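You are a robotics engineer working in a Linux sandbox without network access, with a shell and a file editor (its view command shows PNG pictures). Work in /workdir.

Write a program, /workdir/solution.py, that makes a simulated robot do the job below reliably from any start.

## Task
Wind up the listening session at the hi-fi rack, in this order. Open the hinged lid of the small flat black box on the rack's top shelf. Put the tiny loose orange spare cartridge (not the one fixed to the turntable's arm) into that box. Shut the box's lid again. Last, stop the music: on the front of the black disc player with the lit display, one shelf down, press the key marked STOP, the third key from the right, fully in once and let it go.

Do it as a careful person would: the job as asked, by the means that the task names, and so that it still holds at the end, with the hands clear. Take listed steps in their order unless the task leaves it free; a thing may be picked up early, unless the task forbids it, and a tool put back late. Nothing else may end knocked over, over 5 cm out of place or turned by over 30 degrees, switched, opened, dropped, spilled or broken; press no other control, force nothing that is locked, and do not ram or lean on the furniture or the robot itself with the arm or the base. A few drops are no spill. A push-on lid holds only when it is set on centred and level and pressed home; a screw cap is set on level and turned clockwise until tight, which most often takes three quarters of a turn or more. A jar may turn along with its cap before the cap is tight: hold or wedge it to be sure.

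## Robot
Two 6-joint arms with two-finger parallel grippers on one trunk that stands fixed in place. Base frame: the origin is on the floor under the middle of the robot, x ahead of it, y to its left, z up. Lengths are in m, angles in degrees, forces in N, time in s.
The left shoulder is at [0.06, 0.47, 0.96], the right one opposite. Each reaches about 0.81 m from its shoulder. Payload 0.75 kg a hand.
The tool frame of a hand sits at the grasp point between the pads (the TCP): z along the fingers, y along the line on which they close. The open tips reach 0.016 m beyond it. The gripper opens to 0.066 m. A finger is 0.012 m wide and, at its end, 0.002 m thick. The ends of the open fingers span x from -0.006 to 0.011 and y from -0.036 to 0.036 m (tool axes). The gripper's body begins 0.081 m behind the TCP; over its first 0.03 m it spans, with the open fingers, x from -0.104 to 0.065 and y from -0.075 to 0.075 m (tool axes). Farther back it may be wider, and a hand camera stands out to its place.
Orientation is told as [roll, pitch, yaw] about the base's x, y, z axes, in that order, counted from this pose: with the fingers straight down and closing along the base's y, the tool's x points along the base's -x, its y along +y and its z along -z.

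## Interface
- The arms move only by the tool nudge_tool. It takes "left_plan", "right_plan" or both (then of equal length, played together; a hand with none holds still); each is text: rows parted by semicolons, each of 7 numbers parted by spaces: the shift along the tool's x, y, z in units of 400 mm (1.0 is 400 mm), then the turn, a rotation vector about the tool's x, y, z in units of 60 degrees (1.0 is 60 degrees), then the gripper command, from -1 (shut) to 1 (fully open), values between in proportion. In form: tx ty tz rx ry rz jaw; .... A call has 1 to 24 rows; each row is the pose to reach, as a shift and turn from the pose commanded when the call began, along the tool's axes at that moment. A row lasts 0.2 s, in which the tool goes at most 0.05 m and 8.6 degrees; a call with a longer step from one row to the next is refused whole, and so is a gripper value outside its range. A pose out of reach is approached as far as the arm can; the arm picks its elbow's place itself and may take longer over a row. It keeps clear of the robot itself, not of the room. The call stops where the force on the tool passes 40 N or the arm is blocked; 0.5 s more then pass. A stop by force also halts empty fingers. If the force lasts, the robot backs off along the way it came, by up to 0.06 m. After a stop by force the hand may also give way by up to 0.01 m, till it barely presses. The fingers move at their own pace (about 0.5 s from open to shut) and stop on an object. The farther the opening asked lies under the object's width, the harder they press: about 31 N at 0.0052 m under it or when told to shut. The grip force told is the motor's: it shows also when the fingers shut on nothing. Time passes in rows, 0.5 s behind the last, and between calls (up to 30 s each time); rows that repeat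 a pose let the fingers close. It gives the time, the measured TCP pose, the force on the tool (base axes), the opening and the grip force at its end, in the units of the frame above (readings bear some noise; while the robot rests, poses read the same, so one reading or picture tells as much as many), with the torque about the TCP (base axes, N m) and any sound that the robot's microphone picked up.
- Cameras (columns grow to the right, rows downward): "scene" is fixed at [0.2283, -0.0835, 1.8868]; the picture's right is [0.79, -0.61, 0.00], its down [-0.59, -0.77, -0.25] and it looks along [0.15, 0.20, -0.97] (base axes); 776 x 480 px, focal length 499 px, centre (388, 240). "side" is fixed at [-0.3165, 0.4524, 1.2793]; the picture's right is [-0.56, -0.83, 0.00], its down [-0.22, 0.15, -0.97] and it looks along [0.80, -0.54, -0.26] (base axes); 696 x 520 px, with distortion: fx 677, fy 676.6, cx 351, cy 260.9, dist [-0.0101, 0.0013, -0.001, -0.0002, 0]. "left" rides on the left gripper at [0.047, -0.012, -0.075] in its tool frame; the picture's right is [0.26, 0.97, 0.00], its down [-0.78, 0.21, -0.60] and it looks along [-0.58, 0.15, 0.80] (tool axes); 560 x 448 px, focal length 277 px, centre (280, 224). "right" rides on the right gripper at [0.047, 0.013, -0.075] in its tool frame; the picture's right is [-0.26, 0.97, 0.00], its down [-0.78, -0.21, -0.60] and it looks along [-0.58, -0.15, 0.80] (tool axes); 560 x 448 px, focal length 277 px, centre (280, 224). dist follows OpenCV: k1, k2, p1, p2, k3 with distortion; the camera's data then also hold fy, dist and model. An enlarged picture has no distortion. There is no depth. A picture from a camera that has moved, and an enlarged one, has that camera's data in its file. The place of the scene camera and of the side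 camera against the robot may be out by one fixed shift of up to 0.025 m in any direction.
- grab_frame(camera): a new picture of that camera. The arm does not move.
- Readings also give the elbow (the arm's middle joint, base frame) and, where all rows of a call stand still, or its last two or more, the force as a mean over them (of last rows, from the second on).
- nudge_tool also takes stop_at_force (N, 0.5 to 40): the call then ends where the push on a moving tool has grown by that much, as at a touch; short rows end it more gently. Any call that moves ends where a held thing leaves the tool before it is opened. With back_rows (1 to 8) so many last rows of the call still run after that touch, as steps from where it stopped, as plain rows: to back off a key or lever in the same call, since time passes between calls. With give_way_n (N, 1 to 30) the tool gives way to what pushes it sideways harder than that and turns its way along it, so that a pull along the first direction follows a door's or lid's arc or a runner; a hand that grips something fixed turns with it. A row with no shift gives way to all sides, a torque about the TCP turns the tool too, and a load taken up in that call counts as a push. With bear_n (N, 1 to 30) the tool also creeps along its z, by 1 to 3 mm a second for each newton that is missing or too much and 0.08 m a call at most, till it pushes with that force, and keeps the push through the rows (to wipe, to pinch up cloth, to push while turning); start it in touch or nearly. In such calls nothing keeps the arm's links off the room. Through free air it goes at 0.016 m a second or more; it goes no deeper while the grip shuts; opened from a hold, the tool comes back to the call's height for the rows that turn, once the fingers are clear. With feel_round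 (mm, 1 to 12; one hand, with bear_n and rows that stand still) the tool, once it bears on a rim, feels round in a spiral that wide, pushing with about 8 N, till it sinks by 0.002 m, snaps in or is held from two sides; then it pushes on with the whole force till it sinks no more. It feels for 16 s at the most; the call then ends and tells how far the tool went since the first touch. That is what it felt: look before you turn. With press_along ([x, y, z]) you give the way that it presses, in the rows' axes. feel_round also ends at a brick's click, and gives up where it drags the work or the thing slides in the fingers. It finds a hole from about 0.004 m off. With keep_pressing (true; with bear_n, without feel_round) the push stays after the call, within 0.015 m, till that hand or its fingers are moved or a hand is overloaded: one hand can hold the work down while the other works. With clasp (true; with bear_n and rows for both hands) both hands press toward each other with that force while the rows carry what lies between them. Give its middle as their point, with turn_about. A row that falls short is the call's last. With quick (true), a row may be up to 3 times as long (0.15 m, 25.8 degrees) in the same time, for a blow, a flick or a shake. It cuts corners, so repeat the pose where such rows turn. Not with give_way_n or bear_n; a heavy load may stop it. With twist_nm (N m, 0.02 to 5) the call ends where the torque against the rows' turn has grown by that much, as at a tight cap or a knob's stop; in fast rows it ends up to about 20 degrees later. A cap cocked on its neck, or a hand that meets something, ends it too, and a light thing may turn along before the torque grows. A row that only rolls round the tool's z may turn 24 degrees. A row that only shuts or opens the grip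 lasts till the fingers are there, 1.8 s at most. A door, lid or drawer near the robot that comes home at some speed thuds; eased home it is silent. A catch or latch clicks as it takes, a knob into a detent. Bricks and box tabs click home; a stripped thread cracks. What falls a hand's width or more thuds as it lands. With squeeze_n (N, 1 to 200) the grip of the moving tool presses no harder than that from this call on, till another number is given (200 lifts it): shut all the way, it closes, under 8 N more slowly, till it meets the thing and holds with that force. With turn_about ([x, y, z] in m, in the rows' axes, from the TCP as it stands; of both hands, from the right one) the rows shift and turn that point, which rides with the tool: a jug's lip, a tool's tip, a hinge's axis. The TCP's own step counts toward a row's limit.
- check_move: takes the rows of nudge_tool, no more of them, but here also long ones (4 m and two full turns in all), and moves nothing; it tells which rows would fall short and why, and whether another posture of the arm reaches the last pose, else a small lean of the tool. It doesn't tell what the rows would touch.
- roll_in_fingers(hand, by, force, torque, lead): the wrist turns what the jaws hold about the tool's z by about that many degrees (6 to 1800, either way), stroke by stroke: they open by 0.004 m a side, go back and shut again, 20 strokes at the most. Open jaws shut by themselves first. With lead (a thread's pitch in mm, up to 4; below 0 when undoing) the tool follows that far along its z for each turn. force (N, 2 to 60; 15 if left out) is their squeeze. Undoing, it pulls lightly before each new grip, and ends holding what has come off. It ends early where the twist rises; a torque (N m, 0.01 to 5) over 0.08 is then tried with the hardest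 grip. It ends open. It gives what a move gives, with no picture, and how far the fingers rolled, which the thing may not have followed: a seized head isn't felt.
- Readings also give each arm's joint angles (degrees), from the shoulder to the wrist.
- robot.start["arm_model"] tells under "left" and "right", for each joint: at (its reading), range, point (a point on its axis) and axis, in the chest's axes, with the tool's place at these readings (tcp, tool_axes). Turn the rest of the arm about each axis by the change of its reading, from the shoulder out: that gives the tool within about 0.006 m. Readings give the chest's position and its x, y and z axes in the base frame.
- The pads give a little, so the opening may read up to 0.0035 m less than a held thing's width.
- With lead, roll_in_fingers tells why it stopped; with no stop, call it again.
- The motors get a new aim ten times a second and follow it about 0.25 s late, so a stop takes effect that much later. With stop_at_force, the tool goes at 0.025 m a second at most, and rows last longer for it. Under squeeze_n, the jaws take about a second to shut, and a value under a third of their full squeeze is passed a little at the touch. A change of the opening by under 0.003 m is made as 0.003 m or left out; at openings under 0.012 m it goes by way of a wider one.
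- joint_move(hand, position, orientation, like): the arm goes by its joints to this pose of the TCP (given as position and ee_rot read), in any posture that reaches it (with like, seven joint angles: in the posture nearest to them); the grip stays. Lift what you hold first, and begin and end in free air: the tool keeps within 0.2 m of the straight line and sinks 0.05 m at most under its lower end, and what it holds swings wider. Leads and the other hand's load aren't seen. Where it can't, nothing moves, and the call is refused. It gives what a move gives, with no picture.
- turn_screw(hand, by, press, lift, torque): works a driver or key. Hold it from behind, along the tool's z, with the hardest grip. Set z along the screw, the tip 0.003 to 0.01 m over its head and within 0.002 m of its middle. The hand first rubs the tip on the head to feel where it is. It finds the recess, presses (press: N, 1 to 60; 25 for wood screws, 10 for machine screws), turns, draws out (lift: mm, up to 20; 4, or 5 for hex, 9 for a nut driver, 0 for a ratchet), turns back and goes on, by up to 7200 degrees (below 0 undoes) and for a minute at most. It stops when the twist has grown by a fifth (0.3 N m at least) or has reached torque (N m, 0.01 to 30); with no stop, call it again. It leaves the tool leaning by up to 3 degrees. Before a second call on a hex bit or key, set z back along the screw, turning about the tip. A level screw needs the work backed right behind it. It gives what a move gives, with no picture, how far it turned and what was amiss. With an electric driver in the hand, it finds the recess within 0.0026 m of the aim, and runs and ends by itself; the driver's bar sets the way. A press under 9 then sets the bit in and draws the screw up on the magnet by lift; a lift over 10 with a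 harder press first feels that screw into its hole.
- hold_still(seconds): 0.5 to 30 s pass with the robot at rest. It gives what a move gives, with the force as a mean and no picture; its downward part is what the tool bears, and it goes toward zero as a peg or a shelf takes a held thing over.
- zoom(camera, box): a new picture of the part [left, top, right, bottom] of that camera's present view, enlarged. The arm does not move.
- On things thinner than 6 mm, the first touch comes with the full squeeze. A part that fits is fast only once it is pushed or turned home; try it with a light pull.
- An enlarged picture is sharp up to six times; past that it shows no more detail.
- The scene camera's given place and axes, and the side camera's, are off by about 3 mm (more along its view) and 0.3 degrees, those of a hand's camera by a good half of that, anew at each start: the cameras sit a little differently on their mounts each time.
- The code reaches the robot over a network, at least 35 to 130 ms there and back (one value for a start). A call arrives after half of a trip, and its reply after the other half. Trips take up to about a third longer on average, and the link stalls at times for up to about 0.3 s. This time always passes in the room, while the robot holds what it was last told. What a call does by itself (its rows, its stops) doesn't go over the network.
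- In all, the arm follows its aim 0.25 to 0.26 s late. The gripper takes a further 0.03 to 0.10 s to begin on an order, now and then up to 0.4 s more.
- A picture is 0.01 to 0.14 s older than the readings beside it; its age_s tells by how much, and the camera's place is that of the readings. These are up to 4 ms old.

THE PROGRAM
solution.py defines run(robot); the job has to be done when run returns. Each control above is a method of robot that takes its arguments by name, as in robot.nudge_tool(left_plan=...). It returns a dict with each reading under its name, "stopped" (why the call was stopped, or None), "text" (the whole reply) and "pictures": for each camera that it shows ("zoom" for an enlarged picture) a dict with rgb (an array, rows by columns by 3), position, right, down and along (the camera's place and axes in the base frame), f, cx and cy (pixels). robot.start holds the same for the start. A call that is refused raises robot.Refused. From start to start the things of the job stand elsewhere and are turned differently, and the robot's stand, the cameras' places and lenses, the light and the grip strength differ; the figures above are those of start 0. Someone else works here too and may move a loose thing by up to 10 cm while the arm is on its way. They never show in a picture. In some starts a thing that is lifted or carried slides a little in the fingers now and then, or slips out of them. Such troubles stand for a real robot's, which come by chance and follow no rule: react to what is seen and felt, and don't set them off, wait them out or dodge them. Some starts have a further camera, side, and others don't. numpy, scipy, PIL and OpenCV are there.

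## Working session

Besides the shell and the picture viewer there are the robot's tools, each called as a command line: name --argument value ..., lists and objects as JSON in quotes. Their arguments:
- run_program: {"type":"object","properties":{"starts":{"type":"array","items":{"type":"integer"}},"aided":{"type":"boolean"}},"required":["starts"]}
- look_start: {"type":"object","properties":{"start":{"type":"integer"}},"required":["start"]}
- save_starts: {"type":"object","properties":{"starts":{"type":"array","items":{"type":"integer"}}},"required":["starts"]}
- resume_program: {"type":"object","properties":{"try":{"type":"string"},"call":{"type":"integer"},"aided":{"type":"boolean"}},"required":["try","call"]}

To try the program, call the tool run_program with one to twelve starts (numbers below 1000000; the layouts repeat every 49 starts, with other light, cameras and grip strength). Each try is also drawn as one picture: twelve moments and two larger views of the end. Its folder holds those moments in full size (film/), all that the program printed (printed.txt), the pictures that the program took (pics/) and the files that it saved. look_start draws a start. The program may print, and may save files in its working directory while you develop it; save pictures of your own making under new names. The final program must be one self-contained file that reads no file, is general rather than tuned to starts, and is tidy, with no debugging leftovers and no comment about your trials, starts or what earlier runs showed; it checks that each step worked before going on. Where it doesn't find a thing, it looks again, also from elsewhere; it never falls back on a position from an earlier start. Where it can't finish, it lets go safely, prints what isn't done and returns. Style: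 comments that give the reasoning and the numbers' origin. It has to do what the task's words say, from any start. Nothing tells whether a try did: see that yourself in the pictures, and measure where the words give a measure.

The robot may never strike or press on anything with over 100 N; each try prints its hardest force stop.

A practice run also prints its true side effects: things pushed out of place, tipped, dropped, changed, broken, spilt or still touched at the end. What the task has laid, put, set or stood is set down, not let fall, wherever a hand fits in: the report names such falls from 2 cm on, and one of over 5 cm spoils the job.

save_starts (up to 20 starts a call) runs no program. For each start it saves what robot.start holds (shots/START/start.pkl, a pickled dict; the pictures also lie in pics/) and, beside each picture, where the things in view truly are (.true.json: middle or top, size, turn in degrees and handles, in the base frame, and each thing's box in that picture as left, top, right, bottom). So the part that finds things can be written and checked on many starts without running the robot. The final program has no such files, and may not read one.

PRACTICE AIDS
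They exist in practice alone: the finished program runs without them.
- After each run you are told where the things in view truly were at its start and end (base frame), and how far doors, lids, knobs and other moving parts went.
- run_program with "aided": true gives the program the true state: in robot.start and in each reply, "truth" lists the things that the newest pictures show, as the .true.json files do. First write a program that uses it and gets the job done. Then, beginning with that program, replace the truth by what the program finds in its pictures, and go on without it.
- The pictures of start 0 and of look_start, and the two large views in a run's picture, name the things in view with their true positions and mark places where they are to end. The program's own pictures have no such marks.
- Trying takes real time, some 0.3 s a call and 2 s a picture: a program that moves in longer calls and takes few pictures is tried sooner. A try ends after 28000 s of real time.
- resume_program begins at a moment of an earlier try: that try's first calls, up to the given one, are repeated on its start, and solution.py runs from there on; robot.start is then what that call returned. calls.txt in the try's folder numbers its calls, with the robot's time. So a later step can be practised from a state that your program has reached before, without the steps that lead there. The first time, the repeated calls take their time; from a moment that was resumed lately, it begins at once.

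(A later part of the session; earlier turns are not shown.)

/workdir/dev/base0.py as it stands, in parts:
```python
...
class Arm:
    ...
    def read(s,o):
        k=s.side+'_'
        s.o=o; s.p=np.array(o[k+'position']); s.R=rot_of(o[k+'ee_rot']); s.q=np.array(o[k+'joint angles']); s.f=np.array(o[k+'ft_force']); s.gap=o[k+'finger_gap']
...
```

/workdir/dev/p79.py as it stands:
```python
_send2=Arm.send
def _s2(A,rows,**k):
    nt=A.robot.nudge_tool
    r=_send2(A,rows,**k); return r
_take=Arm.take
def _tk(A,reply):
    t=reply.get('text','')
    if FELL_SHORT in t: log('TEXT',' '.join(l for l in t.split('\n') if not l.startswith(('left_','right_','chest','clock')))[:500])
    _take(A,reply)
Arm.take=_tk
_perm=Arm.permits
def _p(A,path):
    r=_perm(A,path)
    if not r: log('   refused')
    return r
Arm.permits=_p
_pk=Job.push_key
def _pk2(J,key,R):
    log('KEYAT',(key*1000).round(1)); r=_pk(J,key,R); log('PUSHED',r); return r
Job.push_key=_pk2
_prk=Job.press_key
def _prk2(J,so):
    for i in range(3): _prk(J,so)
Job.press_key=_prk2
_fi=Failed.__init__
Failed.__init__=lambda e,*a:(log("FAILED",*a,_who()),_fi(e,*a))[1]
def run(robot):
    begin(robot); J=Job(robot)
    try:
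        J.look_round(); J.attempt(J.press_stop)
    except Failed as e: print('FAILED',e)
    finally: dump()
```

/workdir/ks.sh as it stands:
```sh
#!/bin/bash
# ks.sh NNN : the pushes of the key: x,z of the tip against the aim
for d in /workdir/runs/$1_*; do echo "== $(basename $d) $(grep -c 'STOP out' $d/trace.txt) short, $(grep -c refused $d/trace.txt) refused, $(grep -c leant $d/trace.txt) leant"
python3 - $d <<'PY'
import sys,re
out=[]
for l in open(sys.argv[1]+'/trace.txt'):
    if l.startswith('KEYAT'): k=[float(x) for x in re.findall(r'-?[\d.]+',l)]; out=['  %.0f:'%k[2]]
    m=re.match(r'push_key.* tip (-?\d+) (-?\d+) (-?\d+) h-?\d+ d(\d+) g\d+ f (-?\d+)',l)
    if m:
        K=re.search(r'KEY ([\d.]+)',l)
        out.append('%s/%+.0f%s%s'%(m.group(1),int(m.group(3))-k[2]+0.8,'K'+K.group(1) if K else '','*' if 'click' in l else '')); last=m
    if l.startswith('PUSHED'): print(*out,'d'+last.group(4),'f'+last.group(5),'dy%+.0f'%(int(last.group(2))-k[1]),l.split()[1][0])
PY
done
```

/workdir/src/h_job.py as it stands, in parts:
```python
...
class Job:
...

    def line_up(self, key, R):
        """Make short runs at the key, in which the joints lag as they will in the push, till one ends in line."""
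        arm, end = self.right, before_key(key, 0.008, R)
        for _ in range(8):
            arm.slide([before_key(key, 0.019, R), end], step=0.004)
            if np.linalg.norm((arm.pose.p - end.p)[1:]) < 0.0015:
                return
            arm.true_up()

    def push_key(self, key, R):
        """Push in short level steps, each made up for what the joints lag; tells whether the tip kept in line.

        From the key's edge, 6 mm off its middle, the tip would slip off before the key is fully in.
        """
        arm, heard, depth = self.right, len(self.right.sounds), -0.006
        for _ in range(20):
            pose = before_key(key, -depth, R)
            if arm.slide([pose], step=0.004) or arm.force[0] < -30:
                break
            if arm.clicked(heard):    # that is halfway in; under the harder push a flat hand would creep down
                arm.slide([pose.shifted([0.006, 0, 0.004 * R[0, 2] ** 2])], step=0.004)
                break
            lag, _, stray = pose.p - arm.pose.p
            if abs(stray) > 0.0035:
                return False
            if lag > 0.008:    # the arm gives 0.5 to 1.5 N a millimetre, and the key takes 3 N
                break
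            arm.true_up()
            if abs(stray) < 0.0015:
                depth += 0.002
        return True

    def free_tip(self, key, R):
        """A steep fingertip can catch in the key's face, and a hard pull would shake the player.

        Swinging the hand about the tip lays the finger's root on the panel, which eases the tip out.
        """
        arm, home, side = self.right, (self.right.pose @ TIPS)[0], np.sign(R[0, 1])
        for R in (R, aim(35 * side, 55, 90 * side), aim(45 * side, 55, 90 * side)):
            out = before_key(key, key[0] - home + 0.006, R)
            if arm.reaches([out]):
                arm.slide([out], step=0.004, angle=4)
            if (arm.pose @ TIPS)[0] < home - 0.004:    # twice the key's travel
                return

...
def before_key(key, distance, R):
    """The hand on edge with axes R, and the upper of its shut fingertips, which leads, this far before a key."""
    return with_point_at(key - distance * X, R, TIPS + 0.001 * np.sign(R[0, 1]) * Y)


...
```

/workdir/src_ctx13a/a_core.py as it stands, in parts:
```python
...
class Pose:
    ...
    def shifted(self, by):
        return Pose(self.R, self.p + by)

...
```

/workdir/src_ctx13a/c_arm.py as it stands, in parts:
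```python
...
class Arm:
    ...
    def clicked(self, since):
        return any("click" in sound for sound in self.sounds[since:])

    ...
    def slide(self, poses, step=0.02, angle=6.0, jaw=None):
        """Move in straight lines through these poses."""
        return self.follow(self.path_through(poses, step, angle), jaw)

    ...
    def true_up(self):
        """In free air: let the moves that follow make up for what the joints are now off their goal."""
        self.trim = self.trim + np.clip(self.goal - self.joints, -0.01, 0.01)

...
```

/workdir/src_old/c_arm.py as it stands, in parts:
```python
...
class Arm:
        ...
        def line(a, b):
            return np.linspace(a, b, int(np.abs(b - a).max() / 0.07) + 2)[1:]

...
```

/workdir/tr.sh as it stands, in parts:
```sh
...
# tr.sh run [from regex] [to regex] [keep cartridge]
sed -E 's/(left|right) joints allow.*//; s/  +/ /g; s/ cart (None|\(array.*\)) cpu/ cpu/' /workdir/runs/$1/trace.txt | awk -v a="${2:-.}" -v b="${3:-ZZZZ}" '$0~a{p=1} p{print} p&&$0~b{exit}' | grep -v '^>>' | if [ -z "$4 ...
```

run_program --starts '[172,174,176,250,266,299,100,105]' --aided true

```text
start 172: the program ran to its end; ended at 198 s after 138 calls; force stops 0; side effects: none; picture: runs/084_start172/film.png
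truly, at the start (base frame, m): stylus box lid middle [0.529, 0.195, 0.916], turned to -0.0 degrees (shut 0.0, open 105.0); spare cartridge middle [0.504, -0.124, 0.893], turned 179.0 degrees; stylus box middle [0.53, 0.195, 0.899], turned -90.0 degrees; disc player stop key middle [0.548, -0.208, 0.701], slid to -0.0 (shut 0.0, open 0.002); brass weight middle [0.565, 0.086, 0.986], turned -90.0 degrees; black turntable speed key middle [0.565, -0.221, 0.98], slid to -0.0 (shut 0.0, open 0.002); black turntable start key middle [0.565, -0.261, 0.98], slid to -0.0 (shut 0.0, open 0.002); fir cone middle [0.603, 0.822, 0.967], turned -86.0 degrees
truly, at the end (base frame, m): stylus box lid middle [0.529, 0.195, 0.916], turned to -0.0 degrees (shut 0.0, open 105.0); spare cartridge middle [0.504, -0.124, 0.893], turned 179.0 degrees; stylus box middle [0.53, 0.195, 0.899], turned -90.0 degrees; disc player stop key middle [0.548, -0.208, 0.701], slid to -0.0 (shut 0.0, open 0.002); black turntable start key middle [0.565, -0.261, 0.98], slid to -0.0 (shut 0.0, open 0.002)
truly, parts that move: stylus box lid turns from 0 (shut) to 105 (open) degrees: -0 at the start, -0 to -0 on the way, -0 at the end; disc player stop key slides from 0 (shut) to 2 (open) mm: -0 at the start, -0 to 2 on the way, -0 at the end; black turntable speed key slides from 0 (shut) to 2 (open) mm: -0 at the start, -0 to -0 on the way, -0 at the end; black turntable start key slides from 0 (shut) to 2 (open) mm: -0 at the start, -0 to -0 on the way, -0 at the end; turntable lid turns from 0 (shut) to 75 (open) degrees: -0 at the start, -0 to -0 on the way, -0 at the end; black turntable platter turns from 0 (shut) to 360 (open) degrees: -0 at the start, -0 to -0 on the way, -0 at the end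; disc tray slides from 0 (shut) to 150 (open) mm: 0 at the start, 0 to 0 on the way, 0 at the end; disc player open key slides from 0 (shut) to 2 (open) mm: -0 at the start, -0 to -0 on the way, -0 at the end

start 174: the program ran to its end; ended at 180 s after 118 calls; force stops 0; side effects: none; picture: runs/084_start174/film.png
truly, at the start (base frame, m): stylus box lid middle [0.533, 0.257, 0.916], turned to -0.0 degrees (shut 0.0, open 105.0); spare cartridge middle [0.507, -0.08, 0.893], turned -90.0 degrees; stylus box middle [0.532, 0.257, 0.899], turned 101.0 degrees; disc player stop key middle [0.548, -0.158, 0.701], slid to -0.0 (shut 0.0, open 0.002); brass weight middle [0.565, 0.136, 0.986], turned -90.0 degrees; black turntable speed key middle [0.565, -0.171, 0.98], slid to -0.0 (shut 0.0, open 0.002); black turntable start key middle [0.565, -0.211, 0.98], slid to -0.0 (shut 0.0, open 0.002); turntable lid middle [0.721, -0.046, 1.028], turned to -0.0 degrees (shut 0.0, open 75.0)
truly, at the end (base frame, m): stylus box lid middle [0.533, 0.257, 0.916], turned to -0.0 degrees (shut 0.0, open 105.0); spare cartridge middle [0.507, -0.08, 0.893], turned -90.0 degrees; stylus box middle [0.532, 0.257, 0.899], turned 101.0 degrees; disc player stop key middle [0.548, -0.158, 0.701], slid to -0.0 (shut 0.0, open 0.002)
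truly, parts that move: stylus box lid turns from 0 (shut) to 105 (open) degrees: -0 at the start, -0 to -0 on the way, -0 at the end; disc player stop key slides from 0 (shut) to 2 (open) mm: -0 at the start, -0 to 2 on the way, -0 at the end; black turntable speed key slides from 0 (shut) to 2 (open) mm: -0 at the start, -0 to -0 on the way, -0 at the end; black turntable start key slides from 0 (shut) to 2 (open) mm: -0 at the start, -0 to -0 on the way, -0 at the end; turntable lid turns from 0 (shut) to 75 (open) degrees: -0 at the start, -0 to -0 on the way, -0 at the end; black turntable platter turns from 0 (shut) to 360 (open) degrees: -0 at the start, -0 to -0 on the way, -0 at the end; disc tray slides from 0 (shut) to 150 (open) mm: 0 at the start, 0 to 0 on the way, 0 at the end; disc player open key slides from 0 (shut) to 2 (open) mm: -0 at the start, -0 to -0 on the way, -0 at the end

start 176: the program ran to its end; ended at 201 s after 129 calls; force stops 0; side effects: none; picture: runs/084_start176/film.png
truly, at the start (base frame, m): stylus box lid middle [0.529, 0.195, 0.916], turned to -0.0 degrees (shut 0.0, open 105.0); spare cartridge middle [0.5, -0.23, 0.893], turned -12.0 degrees; stylus box middle [0.53, 0.195, 0.899], turned -90.0 degrees; disc player stop key middle [0.548, -0.208, 0.701], slid to -0.0 (shut 0.0, open 0.002); brass weight middle [0.565, 0.086, 0.986], turned -90.0 degrees; black turntable speed key middle [0.565, -0.221, 0.98], slid to -0.0 (shut 0.0, open 0.002); black turntable start key middle [0.565, -0.261, 0.98], slid to -0.0 (shut 0.0, open 0.002)
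truly, at the end (base frame, m): stylus box lid middle [0.529, 0.195, 0.916], turned to -0.0 degrees (shut 0.0, open 105.0); spare cartridge middle [0.5, -0.23, 0.893], turned -12.0 degrees; stylus box middle [0.53, 0.195, 0.899], turned -90.0 degrees; disc player stop key middle [0.548, -0.208, 0.701], slid to -0.0 (shut 0.0, open 0.002); black turntable start key middle [0.565, -0.261, 0.98], slid to -0.0 (shut 0.0, open 0.002)
truly, parts that move: stylus box lid turns from 0 (shut) to 105 (open) degrees: -0 at the start, -0 to -0 on the way, -0 at the end; disc player stop key slides from 0 (shut) to 2 (open) mm: -0 at the start, -0 to 2 on the way, -0 at the end; black turntable speed key slides from 0 (shut) to 2 (open) mm: -0 at the start, -0 to -0 on the way, -0 at the end; black turntable start key slides from 0 (shut) to 2 (open) mm: -0 at the start, -0 to -0 on the way, -0 at the end; turntable lid turns from 0 (shut) to 75 (open) degrees: -0 at the start, -0 to -0 on the way, -0 at the end; black turntable platter turns from 0 (shut) to 360 (open) degrees: -0 at the start, -0 to -0 on the way, -0 at the end; disc tray slides from 0 (shut) to 150 (open) mm: 0 at the start, 0 to 0 on the way, 0 at the end; disc player open key slides from 0 (shut) to 2 (open) mm: -0 at the start, -0 to -0 on the way, -0 at the end

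start 250: the program ran to its end; ended at 208 s after 177 calls; force stops 0; side effects: none; picture: runs/084_start250/film.png
truly, at the start (base frame, m): stylus box lid middle [0.388, 0.315, 0.916], turned to -0.0 degrees (shut 0.0, open 105.0); spare cartridge middle [0.307, -0.03, 0.893], turned -90.0 degrees; stylus box middle [0.389, 0.315, 0.899], turned -83.0 degrees; disc player stop key middle [0.348, -0.108, 0.701], slid to -0.0 (shut 0.0, open 0.002); brass weight middle [0.365, 0.186, 0.986], turned -90.0 degrees; fir cone middle [0.401, -0.728, 0.967], turned -96.0 degrees; black turntable start key middle [0.365, -0.161, 0.98], slid to -0.0 (shut 0.0, open 0.002); black turntable speed key middle [0.365, -0.121, 0.98], slid to -0.0 (shut 0.0, open 0.002); record middle [0.54, 0.054, 0.995], turned -90.0 degrees; black turntable platter middle [0.54, 0.054, 0.981], turned to -0.0 degrees (shut 0.0, open 360.0); turntable lid middle [0.521, 0.004, 1.028], turned to -0.0 degrees (shut 0.0, open 75.0); fir cone middle [0.349, -0.855, 0.965], turned 76.0 degrees; black turntable cue lever middle [0.582, -0.176, 0.985], turned to -0.0 degrees (shut 0.0, open 50.0)
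truly, at the end (base frame, m): stylus box lid middle [0.388, 0.315, 0.916], turned to -0.0 degrees (shut 0.0, open 105.0); spare cartridge middle [0.307, -0.03, 0.893], turned -90.0 degrees; stylus box middle [0.389, 0.315, 0.899], turned -83.0 degrees; disc player stop key middle [0.348, -0.108, 0.701], slid to -0.0 (shut 0.0, open 0.002); disc player open key middle [0.348, 0.02, 0.701], slid to -0.0 (shut 0.0, open 0.002); disc player play key middle [0.348, -0.03, 0.701], slid to -0.0 (shut 0.0, open 0.002); disc player pause key middle [0.348, -0.07, 0.701], slid to -0.0 (shut 0.0, open 0.002); fir cone middle [0.39, 0.085, 0.791], turned -86.0 degrees; fir cone middle [0.4, -0.09, 0.789], turned -88.0 degrees; disc player back key middle [0.348, -0.148, 0.701], slid to -0.0 (shut 0.0, open 0.002); fir cone middle [0.445, 0.012, 0.79], turned -93.0 degrees; disc tray middle [0.441, 0.125, 0.726], slid to 0.0 (shut 0.0, open 0.15); disc player power key middle [0.348, 0.185, 0.675], slid to -0.0 (shut 0.0, open 0.002); disc player next key middle [0.348, -0.184, 0.701], slid to -0.0 (shut 0.0, open 0.002); disc player middle [0.525, 0.0, 0.698], turned -90.0 degrees; red ornament middle [0.35, -0.249, 0.649], turned -90.0 degrees
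truly, parts that move: stylus box lid turns from 0 (shut) to 105 (open) degrees: -0 at the start, -0 to -0 on the way, -0 at the end; disc player stop key slides from 0 (shut) to 2 (open) mm: -0 at the start, -0 to 2 on the way, -0 at the end; black turntable start key slides from 0 (shut) to 2 (open) mm: -0 at the start, -0 to -0 on the way, -0 at the end; black turntable speed key slides from 0 (shut) to 2 (open) mm: -0 at the start, -0 to -0 on the way, -0 at the end; black turntable platter turns from 0 (shut) to 360 (open) degrees: -0 at the start, -0 to -0 on the way, -0 at the end; turntable lid turns from 0 (shut) to 75 (open) degrees: -0 at the start, -0 to -0 on the way, -0 at the end; black turntable cue lever turns from 0 (shut) to 50 (open) degrees: -0 at the start, -0 to -0 on the way, -0 at the end; disc tray slides from 0 (shut) to 150 (open) mm: 0 at the start, 0 to 0 on the way, 0 at the end

start 266: the program ran to its end; ended at 204 s after 152 calls; force stops 1, the hardest at 40 N; side effects: none; picture: runs/084_start266/film.png
truly, at the start (base frame, m): stylus box lid middle [0.329, 0.195, 0.916], turned to -0.0 degrees (shut 0.0, open 105.0); spare cartridge middle [0.304, -0.172, 0.893], turned -166.0 degrees; stylus box middle [0.33, 0.195, 0.899], turned -90.0 degrees; disc player stop key middle [0.348, -0.208, 0.701], slid to -0.0 (shut 0.0, open 0.002); brass weight middle [0.365, 0.086, 0.986], turned -90.0 degrees; black turntable speed key middle [0.365, -0.221, 0.98], slid to -0.0 (shut 0.0, open 0.002); black turntable start key middle [0.365, -0.261, 0.98], slid to -0.0 (shut 0.0, open 0.002); turntable lid middle [0.521, -0.096, 1.028], turned to -0.0 degrees (shut 0.0, open 75.0); record middle [0.54,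 -0.046, 0.995], turned -90.0 degrees; black turntable platter middle [0.54, -0.046, 0.981], turned to -0.0 degrees (shut 0.0, open 360.0); black turntable middle [0.527, -0.096, 0.952], turned -90.0 degrees; black turntable cue lever middle [0.582, -0.276, 0.985], turned to -0.0 degrees (shut 0.0, open 50.0); black turntable arm tube middle [0.636, -0.246, 1.022], turned to -0.1 degrees (shut 0.0, open 14.0); black turntable tonearm middle [0.643, -0.246, 1.016], turned to -0.0 degrees (shut 0.0, open 51.0); disc player open key middle [0.348, -0.08, 0.701], slid to -0.0 (shut 0.0, open 0.002); disc player play key middle [0.348, -0.13, 0.701], slid to -0.0 (shut 0.0, open 0.002)
truly, at the end (base frame, m): stylus box lid middle [0.329, 0.195, 0.916], turned to -0.0 degrees (shut 0.0, open 105.0); spare cartridge middle [0.304, -0.172, 0.893], turned -166.0 degrees; stylus box middle [0.33, 0.195, 0.899], turned -90.0 degrees; disc player stop key middle [0.348, -0.208, 0.701], slid to -0.0 (shut 0.0, open 0.002); disc player open key middle [0.348, -0.08, 0.701], slid to -0.0 (shut 0.0, open 0.002); disc player play key middle [0.348, -0.13, 0.701], slid to -0.0 (shut 0.0, open 0.002); disc player pause key middle [0.348, -0.17, 0.701], slid to -0.0 (shut 0.0, open 0.002); fir cone middle [0.39, -0.015, 0.791], turned -86.0 degrees; disc player back key middle [0.348, -0.248, 0.701], slid to -0.0 (shut 0.0, open 0.002); fir cone middle [0.445, -0.088, 0.79], turned -93.0 degrees; disc tray middle [0.441, 0.025, 0.726], slid to 0.0 (shut 0.0, open 0.15); disc player power key middle [0.348, 0.085, 0.675], slid to -0.0 (shut 0.0, open 0.002); disc player next key middle [0.348, -0.284, 0.701], slid to -0.0 (shut 0.0, open 0.002); disc player middle [0.525, -0.1, 0.698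], turned -90.0 degrees; red ornament middle [0.35, -0.349, 0.649], turned -90.0 degrees; black turntable speed key middle [0.365, -0.221, 0.98], slid to -0.0 (shut 0.0, open 0.002)
truly, parts that move: stylus box lid turns from 0 (shut) to 105 (open) degrees: -0 at the start, -0 to -0 on the way, -0 at the end; disc player stop key slides from 0 (shut) to 2 (open) mm: -0 at the start, -0 to 2 on the way, -0 at the end; black turntable speed key slides from 0 (shut) to 2 (open) mm: -0 at the start, -0 to -0 on the way, -0 at the end; black turntable start key slides from 0 (shut) to 2 (open) mm: -0 at the start, -0 to -0 on the way, -0 at the end; turntable lid turns from 0 (shut) to 75 (open) degrees: -0 at the start, -0 to -0 on the way, -0 at the end; black turntable platter turns from 0 (shut) to 360 (open) degrees: -0 at the start, -0 to -0 on the way, -0 at the end; black turntable cue lever turns from 0 (shut) to 50 (open) degrees: -0 at the start, -0 to -0 on the way, -0 at the end; black turntable arm tube turns from 0 (shut) to 14 (open) degrees: -0.1 at the start, -0.1 to -0.1 on the way, -0.1 at the end

start 299: the program ran to its end; ended at 195 s after 152 calls; force stops 0; side effects: none; picture: runs/084_start299/film.png
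truly, at the start (base frame, m): stylus box lid middle [0.388, 0.315, 0.916], turned to -0.0 degrees (shut 0.0, open 105.0); spare cartridge middle [0.307, -0.03, 0.893], turned -90.0 degrees; stylus box middle [0.389, 0.315, 0.899], turned -83.0 degrees; disc player stop key middle [0.348, -0.108, 0.701], slid to -0.0 (shut 0.0, open 0.002); brass weight middle [0.365, 0.186, 0.986], turned -90.0 degrees; fir cone middle [0.401, -0.728, 0.967], turned -96.0 degrees; black turntable start key middle [0.365, -0.161, 0.98], slid to -0.0 (shut 0.0, open 0.002); black turntable speed key middle [0.365, -0.121, 0.98], slid to -0.0 (shut 0.0, open 0.002); fir cone middle [0.349, -0.855, 0.965], turned 76.0 degrees; black turntable cue lever middle [0.582, -0.176, 0.985], turned to -0.0 degrees (shut 0.0, open 50.0)
truly, at the end (base frame, m): stylus box lid middle [0.388, 0.315, 0.916], turned to -0.0 degrees (shut 0.0, open 105.0); spare cartridge middle [0.307, -0.03, 0.893], turned -90.0 degrees; stylus box middle [0.389, 0.315, 0.899], turned -83.0 degrees; disc player stop key middle [0.348, -0.108, 0.701], slid to -0.0 (shut 0.0, open 0.002); disc player open key middle [0.348, 0.02, 0.701], slid to -0.0 (shut 0.0, open 0.002); disc player play key middle [0.348, -0.03, 0.701], slid to -0.0 (shut 0.0, open 0.002); disc player pause key middle [0.348, -0.07, 0.701], slid to -0.0 (shut 0.0, open 0.002); fir cone middle [0.39, 0.085, 0.791], turned -86.0 degrees; fir cone middle [0.4, -0.09, 0.789], turned -88.0 degrees; disc player back key middle [0.348, -0.148, 0.701], slid to -0.0 (shut 0.0, open 0.002); fir cone middle [0.445, 0.012, 0.79], turned -93.0 degrees; disc tray middle [0.441, 0.125, 0.726], slid to 0.0 (shut 0.0, open 0.15); disc player next key middle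 [0.348, -0.184, 0.701], slid to -0.0 (shut 0.0, open 0.002); disc player power key middle [0.348, 0.185, 0.675], slid to -0.0 (shut 0.0, open 0.002); disc player middle [0.525, 0.0, 0.698], turned -90.0 degrees; black turntable speed key middle [0.365, -0.121, 0.98], slid to -0.0 (shut 0.0, open 0.002)
truly, parts that move: stylus box lid turns from 0 (shut) to 105 (open) degrees: -0 at the start, -0 to -0 on the way, -0 at the end; disc player stop key slides from 0 (shut) to 2 (open) mm: -0 at the start, -0 to 2 on the way, -0 at the end; black turntable start key slides from 0 (shut) to 2 (open) mm: -0 at the start, -0 to -0 on the way, -0 at the end; black turntable speed key slides from 0 (shut) to 2 (open) mm: -0 at the start, -0 to -0 on the way, -0 at the end; black turntable cue lever turns from 0 (shut) to 50 (open) degrees: -0 at the start, -0 to -0 on the way, -0 at the end; turntable lid turns from 0 (shut) to 75 (open) degrees: -0 at the start, -0 to -0 on the way, -0 at the end; black turntable platter turns from 0 (shut) to 360 (open) degrees: -0 at the start, -0 to -0 on the way, -0 at the end; disc tray slides from 0 (shut) to 150 (open) mm: 0 at the start, 0 to 0 on the way, 0 at the end

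start 100: the program ran to its end; ended at 173 s after 105 calls; force stops 0; side effects: none; picture: runs/084_start100/film.png
truly, at the start (base frame, m): stylus box lid middle [0.392, 0.167, 0.916], turned to -0.0 degrees (shut 0.0, open 105.0); spare cartridge middle [0.357, -0.18, 0.893], turned -90.0 degrees; stylus box middle [0.391, 0.167, 0.899], turned 85.0 degrees; disc player stop key middle [0.398, -0.258, 0.701], slid to -0.0 (shut 0.0, open 0.002); brass weight middle [0.415, 0.036, 0.986], turned -90.0 degrees; black turntable speed key middle [0.415, -0.271, 0.98], slid to -0.0 (shut 0.0, open 0.002); black turntable start key middle [0.415, -0.311, 0.98], slid to -0.0 (shut 0.0, open 0.002); turntable lid middle [0.571, -0.146, 1.028], turned to -0.0 degrees (shut 0.0, open 75.0); record middle [0.59, -0.096, 0.995], turned -90.0 degrees; black turntable platter middle [0.59, -0.096, 0.981], turned to -0.0 degrees (shut 0.0, open 360.0); black turntable middle [0.577, -0.146, 0.952], turned -90.0 degrees; fir cone middle [0.45, -0.24, 0.789], turned -88.0 degrees
truly, at the end (base frame, m): stylus box lid middle [0.392, 0.167, 0.916], turned to -0.0 degrees (shut 0.0, open 105.0); spare cartridge middle [0.357, -0.18, 0.893], turned -90.0 degrees; stylus box middle [0.391, 0.167, 0.899], turned 85.0 degrees; disc player stop key middle [0.398, -0.258, 0.701], slid to -0.0 (shut 0.0, open 0.002); black turntable start key middle [0.415, -0.311, 0.98], slid to -0.0 (shut 0.0, open 0.002); black turntable speed key middle [0.415, -0.271, 0.98], slid to -0.0 (shut 0.0, open 0.002)
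truly, parts that move: stylus box lid turns from 0 (shut) to 105 (open) degrees: -0 at the start, -0 to -0 on the way, -0 at the end; disc player stop key slides from 0 (shut) to 2 (open) mm: -0 at the start, -0 to 2 on the way, -0 at the end; black turntable speed key slides from 0 (shut) to 2 (open) mm: -0 at the start, -0 to -0 on the way, -0 at the end; black turntable start key slides from 0 (shut) to 2 (open) mm: -0 at the start, -0 to -0 on the way, -0 at the end; turntable lid turns from 0 (shut) to 75 (open) degrees: -0 at the start, -0 to -0 on the way, -0 at the end; black turntable platter turns from 0 (shut) to 360 (open) degrees: -0 at the start, -0 to -0 on the way, -0 at the end; disc player open key slides from 0 (shut) to 2 (open) mm: -0 at the start, -0 to -0 on the way, -0 at the end; disc tray slides from 0 (shut) to 150 (open) mm: 0 at the start, 0 to 0 on the way, 0 at the end

start 105: the program ran to its end; ended at 180 s after 113 calls; force stops 0; side effects: none; picture: runs/084_start105/film.png
truly, at the start (base frame, m): stylus box lid middle [0.41, 0.159, 0.916], turned to -0.0 degrees (shut 0.0, open 105.0); spare cartridge middle [0.357, -0.18, 0.893], turned -90.0 degrees; stylus box middle [0.411, 0.159, 0.899], turned -103.0 degrees; disc player stop key middle [0.398, -0.258, 0.701], slid to -0.0 (shut 0.0, open 0.002); brass weight middle [0.415, 0.036, 0.986], turned -90.0 degrees; black turntable speed key middle [0.415, -0.271, 0.98], slid to -0.0 (shut 0.0, open 0.002); black turntable start key middle [0.415, -0.311, 0.98], slid to -0.0 (shut 0.0, open 0.002); turntable lid middle [0.571, -0.146, 1.028], turned to -0.0 degrees (shut 0.0, open 75.0); record middle [0.59, -0.096, 0.995], turned -90.0 degrees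; black turntable platter middle [0.59, -0.096, 0.981], turned to -0.0 degrees (shut 0.0, open 360.0); black turntable middle [0.577, -0.146, 0.952], turned -90.0 degrees; fir cone middle [0.45, -0.24, 0.789], turned -88.0 degrees; black turntable cue lever middle [0.632, -0.326, 0.985], turned to -0.0 degrees (shut 0.0, open 50.0)
truly, at the end (base frame, m): stylus box lid middle [0.41, 0.159, 0.916], turned to -0.0 degrees (shut 0.0, open 105.0); spare cartridge middle [0.357, -0.18, 0.893], turned -90.0 degrees; stylus box middle [0.411, 0.159, 0.899], turned -103.0 degrees; disc player stop key middle [0.398, -0.258, 0.701], slid to -0.0 (shut 0.0, open 0.002); black turntable start key middle [0.415, -0.311, 0.98], slid to -0.0 (shut 0.0, open 0.002); black turntable speed key middle [0.415, -0.271, 0.98], slid to -0.0 (shut 0.0, open 0.002)
truly, parts that move: stylus box lid turns from 0 (shut) to 105 (open) degrees: -0 at the start, -0 to -0 on the way, -0 at the end; disc player stop key slides from 0 (shut) to 2 (open) mm: -0 at the start, -0 to 2 on the way, -0 at the end; black turntable speed key slides from 0 (shut) to 2 (open) mm: -0 at the start, -0 to -0 on the way, -0 at the end; black turntable start key slides from 0 (shut) to 2 (open) mm: -0 at the start, -0 to -0 on the way, -0 at the end; turntable lid turns from 0 (shut) to 75 (open) degrees: -0 at the start, -0 to -0 on the way, -0 at the end; black turntable platter turns from 0 (shut) to 360 (open) degrees: -0 at the start, -0 to -0 on the way, -0 at the end; black turntable cue lever turns from 0 (shut) to 50 (open) degrees: -0 at the start, -0 to -0 on the way, -0 at the end; disc tray slides from 0 (shut) to 150 (open) mm: 0 at the start, 0 to 0 on the way, 0 at the end
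```

```bash
cd /workdir; ./ks.sh 084; grep -h TEXT runs/084_*/trace.txt | cut -c1-500
```

```text
== 084_start100 0 short, 0 refused, 0 leant
  -189: 11/-0 13/-0 14/-0K1.2* 15/-1K2.0 d49 f-15 dy+0 T
  -189: 12/+0 13/+0 14/+0K1.0* 15/-1K2.0 d49 f-16 dy+1 T
  -189: 11/-1 12/-1 14/-1K1.1* 15/-1K2.0 d49 f-15 dy+0 T
== 084_start105 0 short, 0 refused, 0 leant
  -183: 10/+0 13/+1 16/+1 17/+0K1.4* 18/-2K2.0 d49 f-13 dy+1 T
  -183: 11/+1 13/+1 15/-0 16/-0 17/-1K1.1* 18/-1K2.0 d49 f-13 dy-0 T
  -183: 12/+1 14/+1 15/-1 16/-1K0.5 17/-1K0.9* 19/-1K2.0 d49 f-16 dy-0 T
== 084_start172 0 short, 0 refused, 0 leant
  -185: 12/+0 13/+0 17/+2 17/+2 17/+2 17/+1 17/-2 17/-2 16/-4 15/-5 d25 f-5 dy-3 F
  -185: 12/-0 14/-0 15/+1 18/-0 19/-0K0.2 20/-1K0.9* 21/-2K2.0 d25 f-16 dy+1 T
  -185: 13/+1 15/+2 14/+1 16/+0 16/-1 19/-1K0.2 20/-1K1.3* 21/-2K2.0 d25 f-17 dy+2 T
  -185: 11/+1 15/+3 15/+2 15/+1 14/-2 15/-1 15/-0 16/-2 17/-1 19/-0K0.4 20/-0K1.7* 21/-1K2.0 d25 f-15 dy+3 T
== 084_start174 0 short, 0 refused, 0 leant
  -184: 12/+1 13/+0 14/+0 14/+0 16/-1K0.9* 17/-2K2.0 d25 f-15 dy+5 T
  -185: 11/+0 15/+1 15/+0 15/-2K0.7 15/-3K0.4 17/-3K2.0* 17/-3K2.0 d25 f-15 dy+3 T
  -184: 11/+2 13/+2 13/+0 13/+0 13/-1 16/-2K1.0* 17/-2K2.0 d25 f-11 dy+2 T
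== 084_start176 0 short, 0 refused, 1 leant
  -183: 11/+0 14/-1 17/+0 18/+0 19/-1 20/-1 22/-1K1.3* 23/-3K2.0 d26 f-15 dy+3 T
  -183: 12/+1 14/-0 16/-0 17/-0 20/+1 20/-2 21/-3K0.5 21/-3K0.4 21/-3K0.7 21/-3K0.6 21/-3K0.5 21/-2K0.8 21/-2K0.8* 23/+3K2.0 d25 f-10 dy+2 T
  -183: 12/+0 14/+0 16/+0 18/-1 19/-1 20/-1 22/-2K1.7* 23/-4K2.0 d25 f-18 dy+3 T
== 084_start250 1 short, 12 refused, 0 leant
  -183: 10/+2 13/+1 16/+1 17/+1 18/-1K0.7 19/-1K1.5* 19/-1K2.0 d55 f-15 dy+0 T
  -183: 11/+2 11/-0 13/+1 16/+1 16/-0 18/-0K0.2 19/-0K0.4 19/-0K1.3* 20/-1K2.0 d55 f-17 dy+2 T
  -183: 11/-0 12/-1 15/-0 17/+1 17/-0K0.3 19/-0K2.0* 19/-0K2.0 d55 f-15 dy+1 T
== 084_start266 0 short, 7 refused, 0 leant
  -189: 11/+1 12/+1 15/-0 16/-0K1.3* 17/-0K2.0 d55 f-13 dy+0 T
  -189: 12/-1 13/-1 15/-1 16/-2K0.9* 17/-2K2.0 d55 f-9 dy-3 T
  -189: 12/-0 13/-0 14/-0 16/-0K1.5* 17/-0K2.0 d55 f-12 dy+0 T
== 084_start299 0 short, 3 refused, 0 leant
  -186: 11/+1 13/+1 15/-0 15/-0K0.2 17/-1K1.7* 18/-1K2.0 d55 f-14 dy+1 T
  -186: 11/-0 14/-0 15/+1 15/-0 17/-0K1.5* 18/-1K2.0 d55 f-14 dy+1 T
  -186: 11/+2 14/+2 13/-0 15/-0 16/-0K0.5 17/-0K1.9* 18/-0K2.0 d55 f-14 dy+1 T
TEXT right hand out of reach, approached as far as the arm can: row 3 (row 3: the arm would meet the robot's body; short by 0.006 m and 3.0 degrees) right joints allow a turn about the tool's z of: [0.0, 0.0]
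```

```bash
cd /workdir; grep -n -B3 -A3 'STOP stopped' runs/084_start266/trace.txt | sed -E 's/\| box.*lid -?0.0//; s/(left|right) joints allow.*//; s/\| c [-0-9 ]*y[-0-9]* t[0-9]+//' | cut -c1-220; echo;  grep -n -B2 -A2 'leant' runs/084_start176/trace.txt | sed -E 's/\| box.*lid -?0.0//; s/(left|right) joints allow.*//; s/\| c [-0-9 ]*y[-0-9]* t[0-9]+//' | cut -c1-260
```

```text
81-push_key:1452    r n2  t168 tip 16 -354 -191 h0 d55 g0 f -3 0 -1  KEY 0.9  heard: click
82-push_key:1455    r n3  t170 tip 17 -357 -191 h0 d55 g0 f -9 -2 -2  KEY 2.0  
83-PUSHED True
84:free_tip:1476    r n5  t172 tip 16 -357 -191 h0 d55 g0 f 4 0 0   STOP stopped in row 5 (right hand): the force on the tool passed its limit  stops so far: 1, the hardest at 40 N
85-free_tip:1476    r n10 t175 tip 11 -355 -186 h-35 d55 g0 f -2 -9 4   stops so far: 1, the hardest at 40 N
86-press_key:1428   r n11 t178 tip -1 -356 -185 h0 d55 g0 f 3 8 -11   stops so far: 1, the hardest at 40 N
87-seek_key:1503    r n5  t180 tip 1 -333 -192 h0 d55 g0 f -2 -9 7   stops so far: 1, the hardest at 40 N

73-PUSHED True
74-free_tip:1476    r n4  t147 tip 21 -351 -171 h0 d23 g0 f 10 7 -13   
75:free_tip:1476    r n13 t152 tip 18 -350 -167 h-33 d53 g0 f -1 0 0   STOP stopped in row 13 (right hand): the arm was blocked; the commanded pos the right wrist leant on something, up to 7 N stops so far: 1
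76-press_key:1428   r n14 t155 tip 5 -352 -167 h0 d23 g0 f 4 4 3   stops so far: 1
77-seek_key:1503    r n5  t157 tip 6 -331 -177 h0 d23 g0 f -9 -8 8   stops so far: 1
```

```bash
cd /workdir; python3 - <<'E'
p='src/h_job.py'; s=open(p).read()
a=s.index("    def line_up(self, key, R):"); b=s.index("    def free_tip(self, key, R):")
s=s[:a]+'''    def line_up(self, key, R):
        """Make short runs at the key, in which the joints lag as they will in the push, till one ends in line.

        With a flat hand they begin higher, as a level run would not take the shoulder out of its friction.
        """
        arm, end = self.right, before_key(key, 0.008, R)
        for _ in range(8):
            arm.slide([before_key(key + 0.009 * R[0, 2] ** 2 * Z, 0.019, R), end], step=0.004)
            if np.linalg.norm((arm.pose.p - end.p)[1:]) < 0.0015:
                return
            arm.true_up()

    def push_key(self, key, R):
        """Push in short level steps; tells whether the tip kept in line, else the push is broken off.

        From the key's edge, 6 mm off its middle, the tip would slip off before the key is fully in.
        """
        arm, heard = self.right, len(self.right.sounds)
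        for depth in np.arange(-0.005, 0.024, 0.003):    # the arm gives 0.5 to 1.5 N a millimetre, the key takes 3 N
            pose = before_key(key, -depth, R)
            if arm.slide([pose], step=0.004) or arm.force[0] < -30:
                break
            if arm.clicked(heard):    # that is halfway in; under the harder push a flat hand would creep down
                arm.slide([pose.shifted([0.006, 0, 0.004 * R[0, 2] ** 2])], step=0.004)
                break
            if abs((arm.pose.p - pose.p)[2]) > 0.003:
                return False
        return True

'''+s[b:]
open(p,'w').write(s)
E
sed -i 's/for i in range(3): _prk/for i in range(4): _prk/' dev/p79.py; ./mk.sh dev/p79.py
```

```text
(no output)
```

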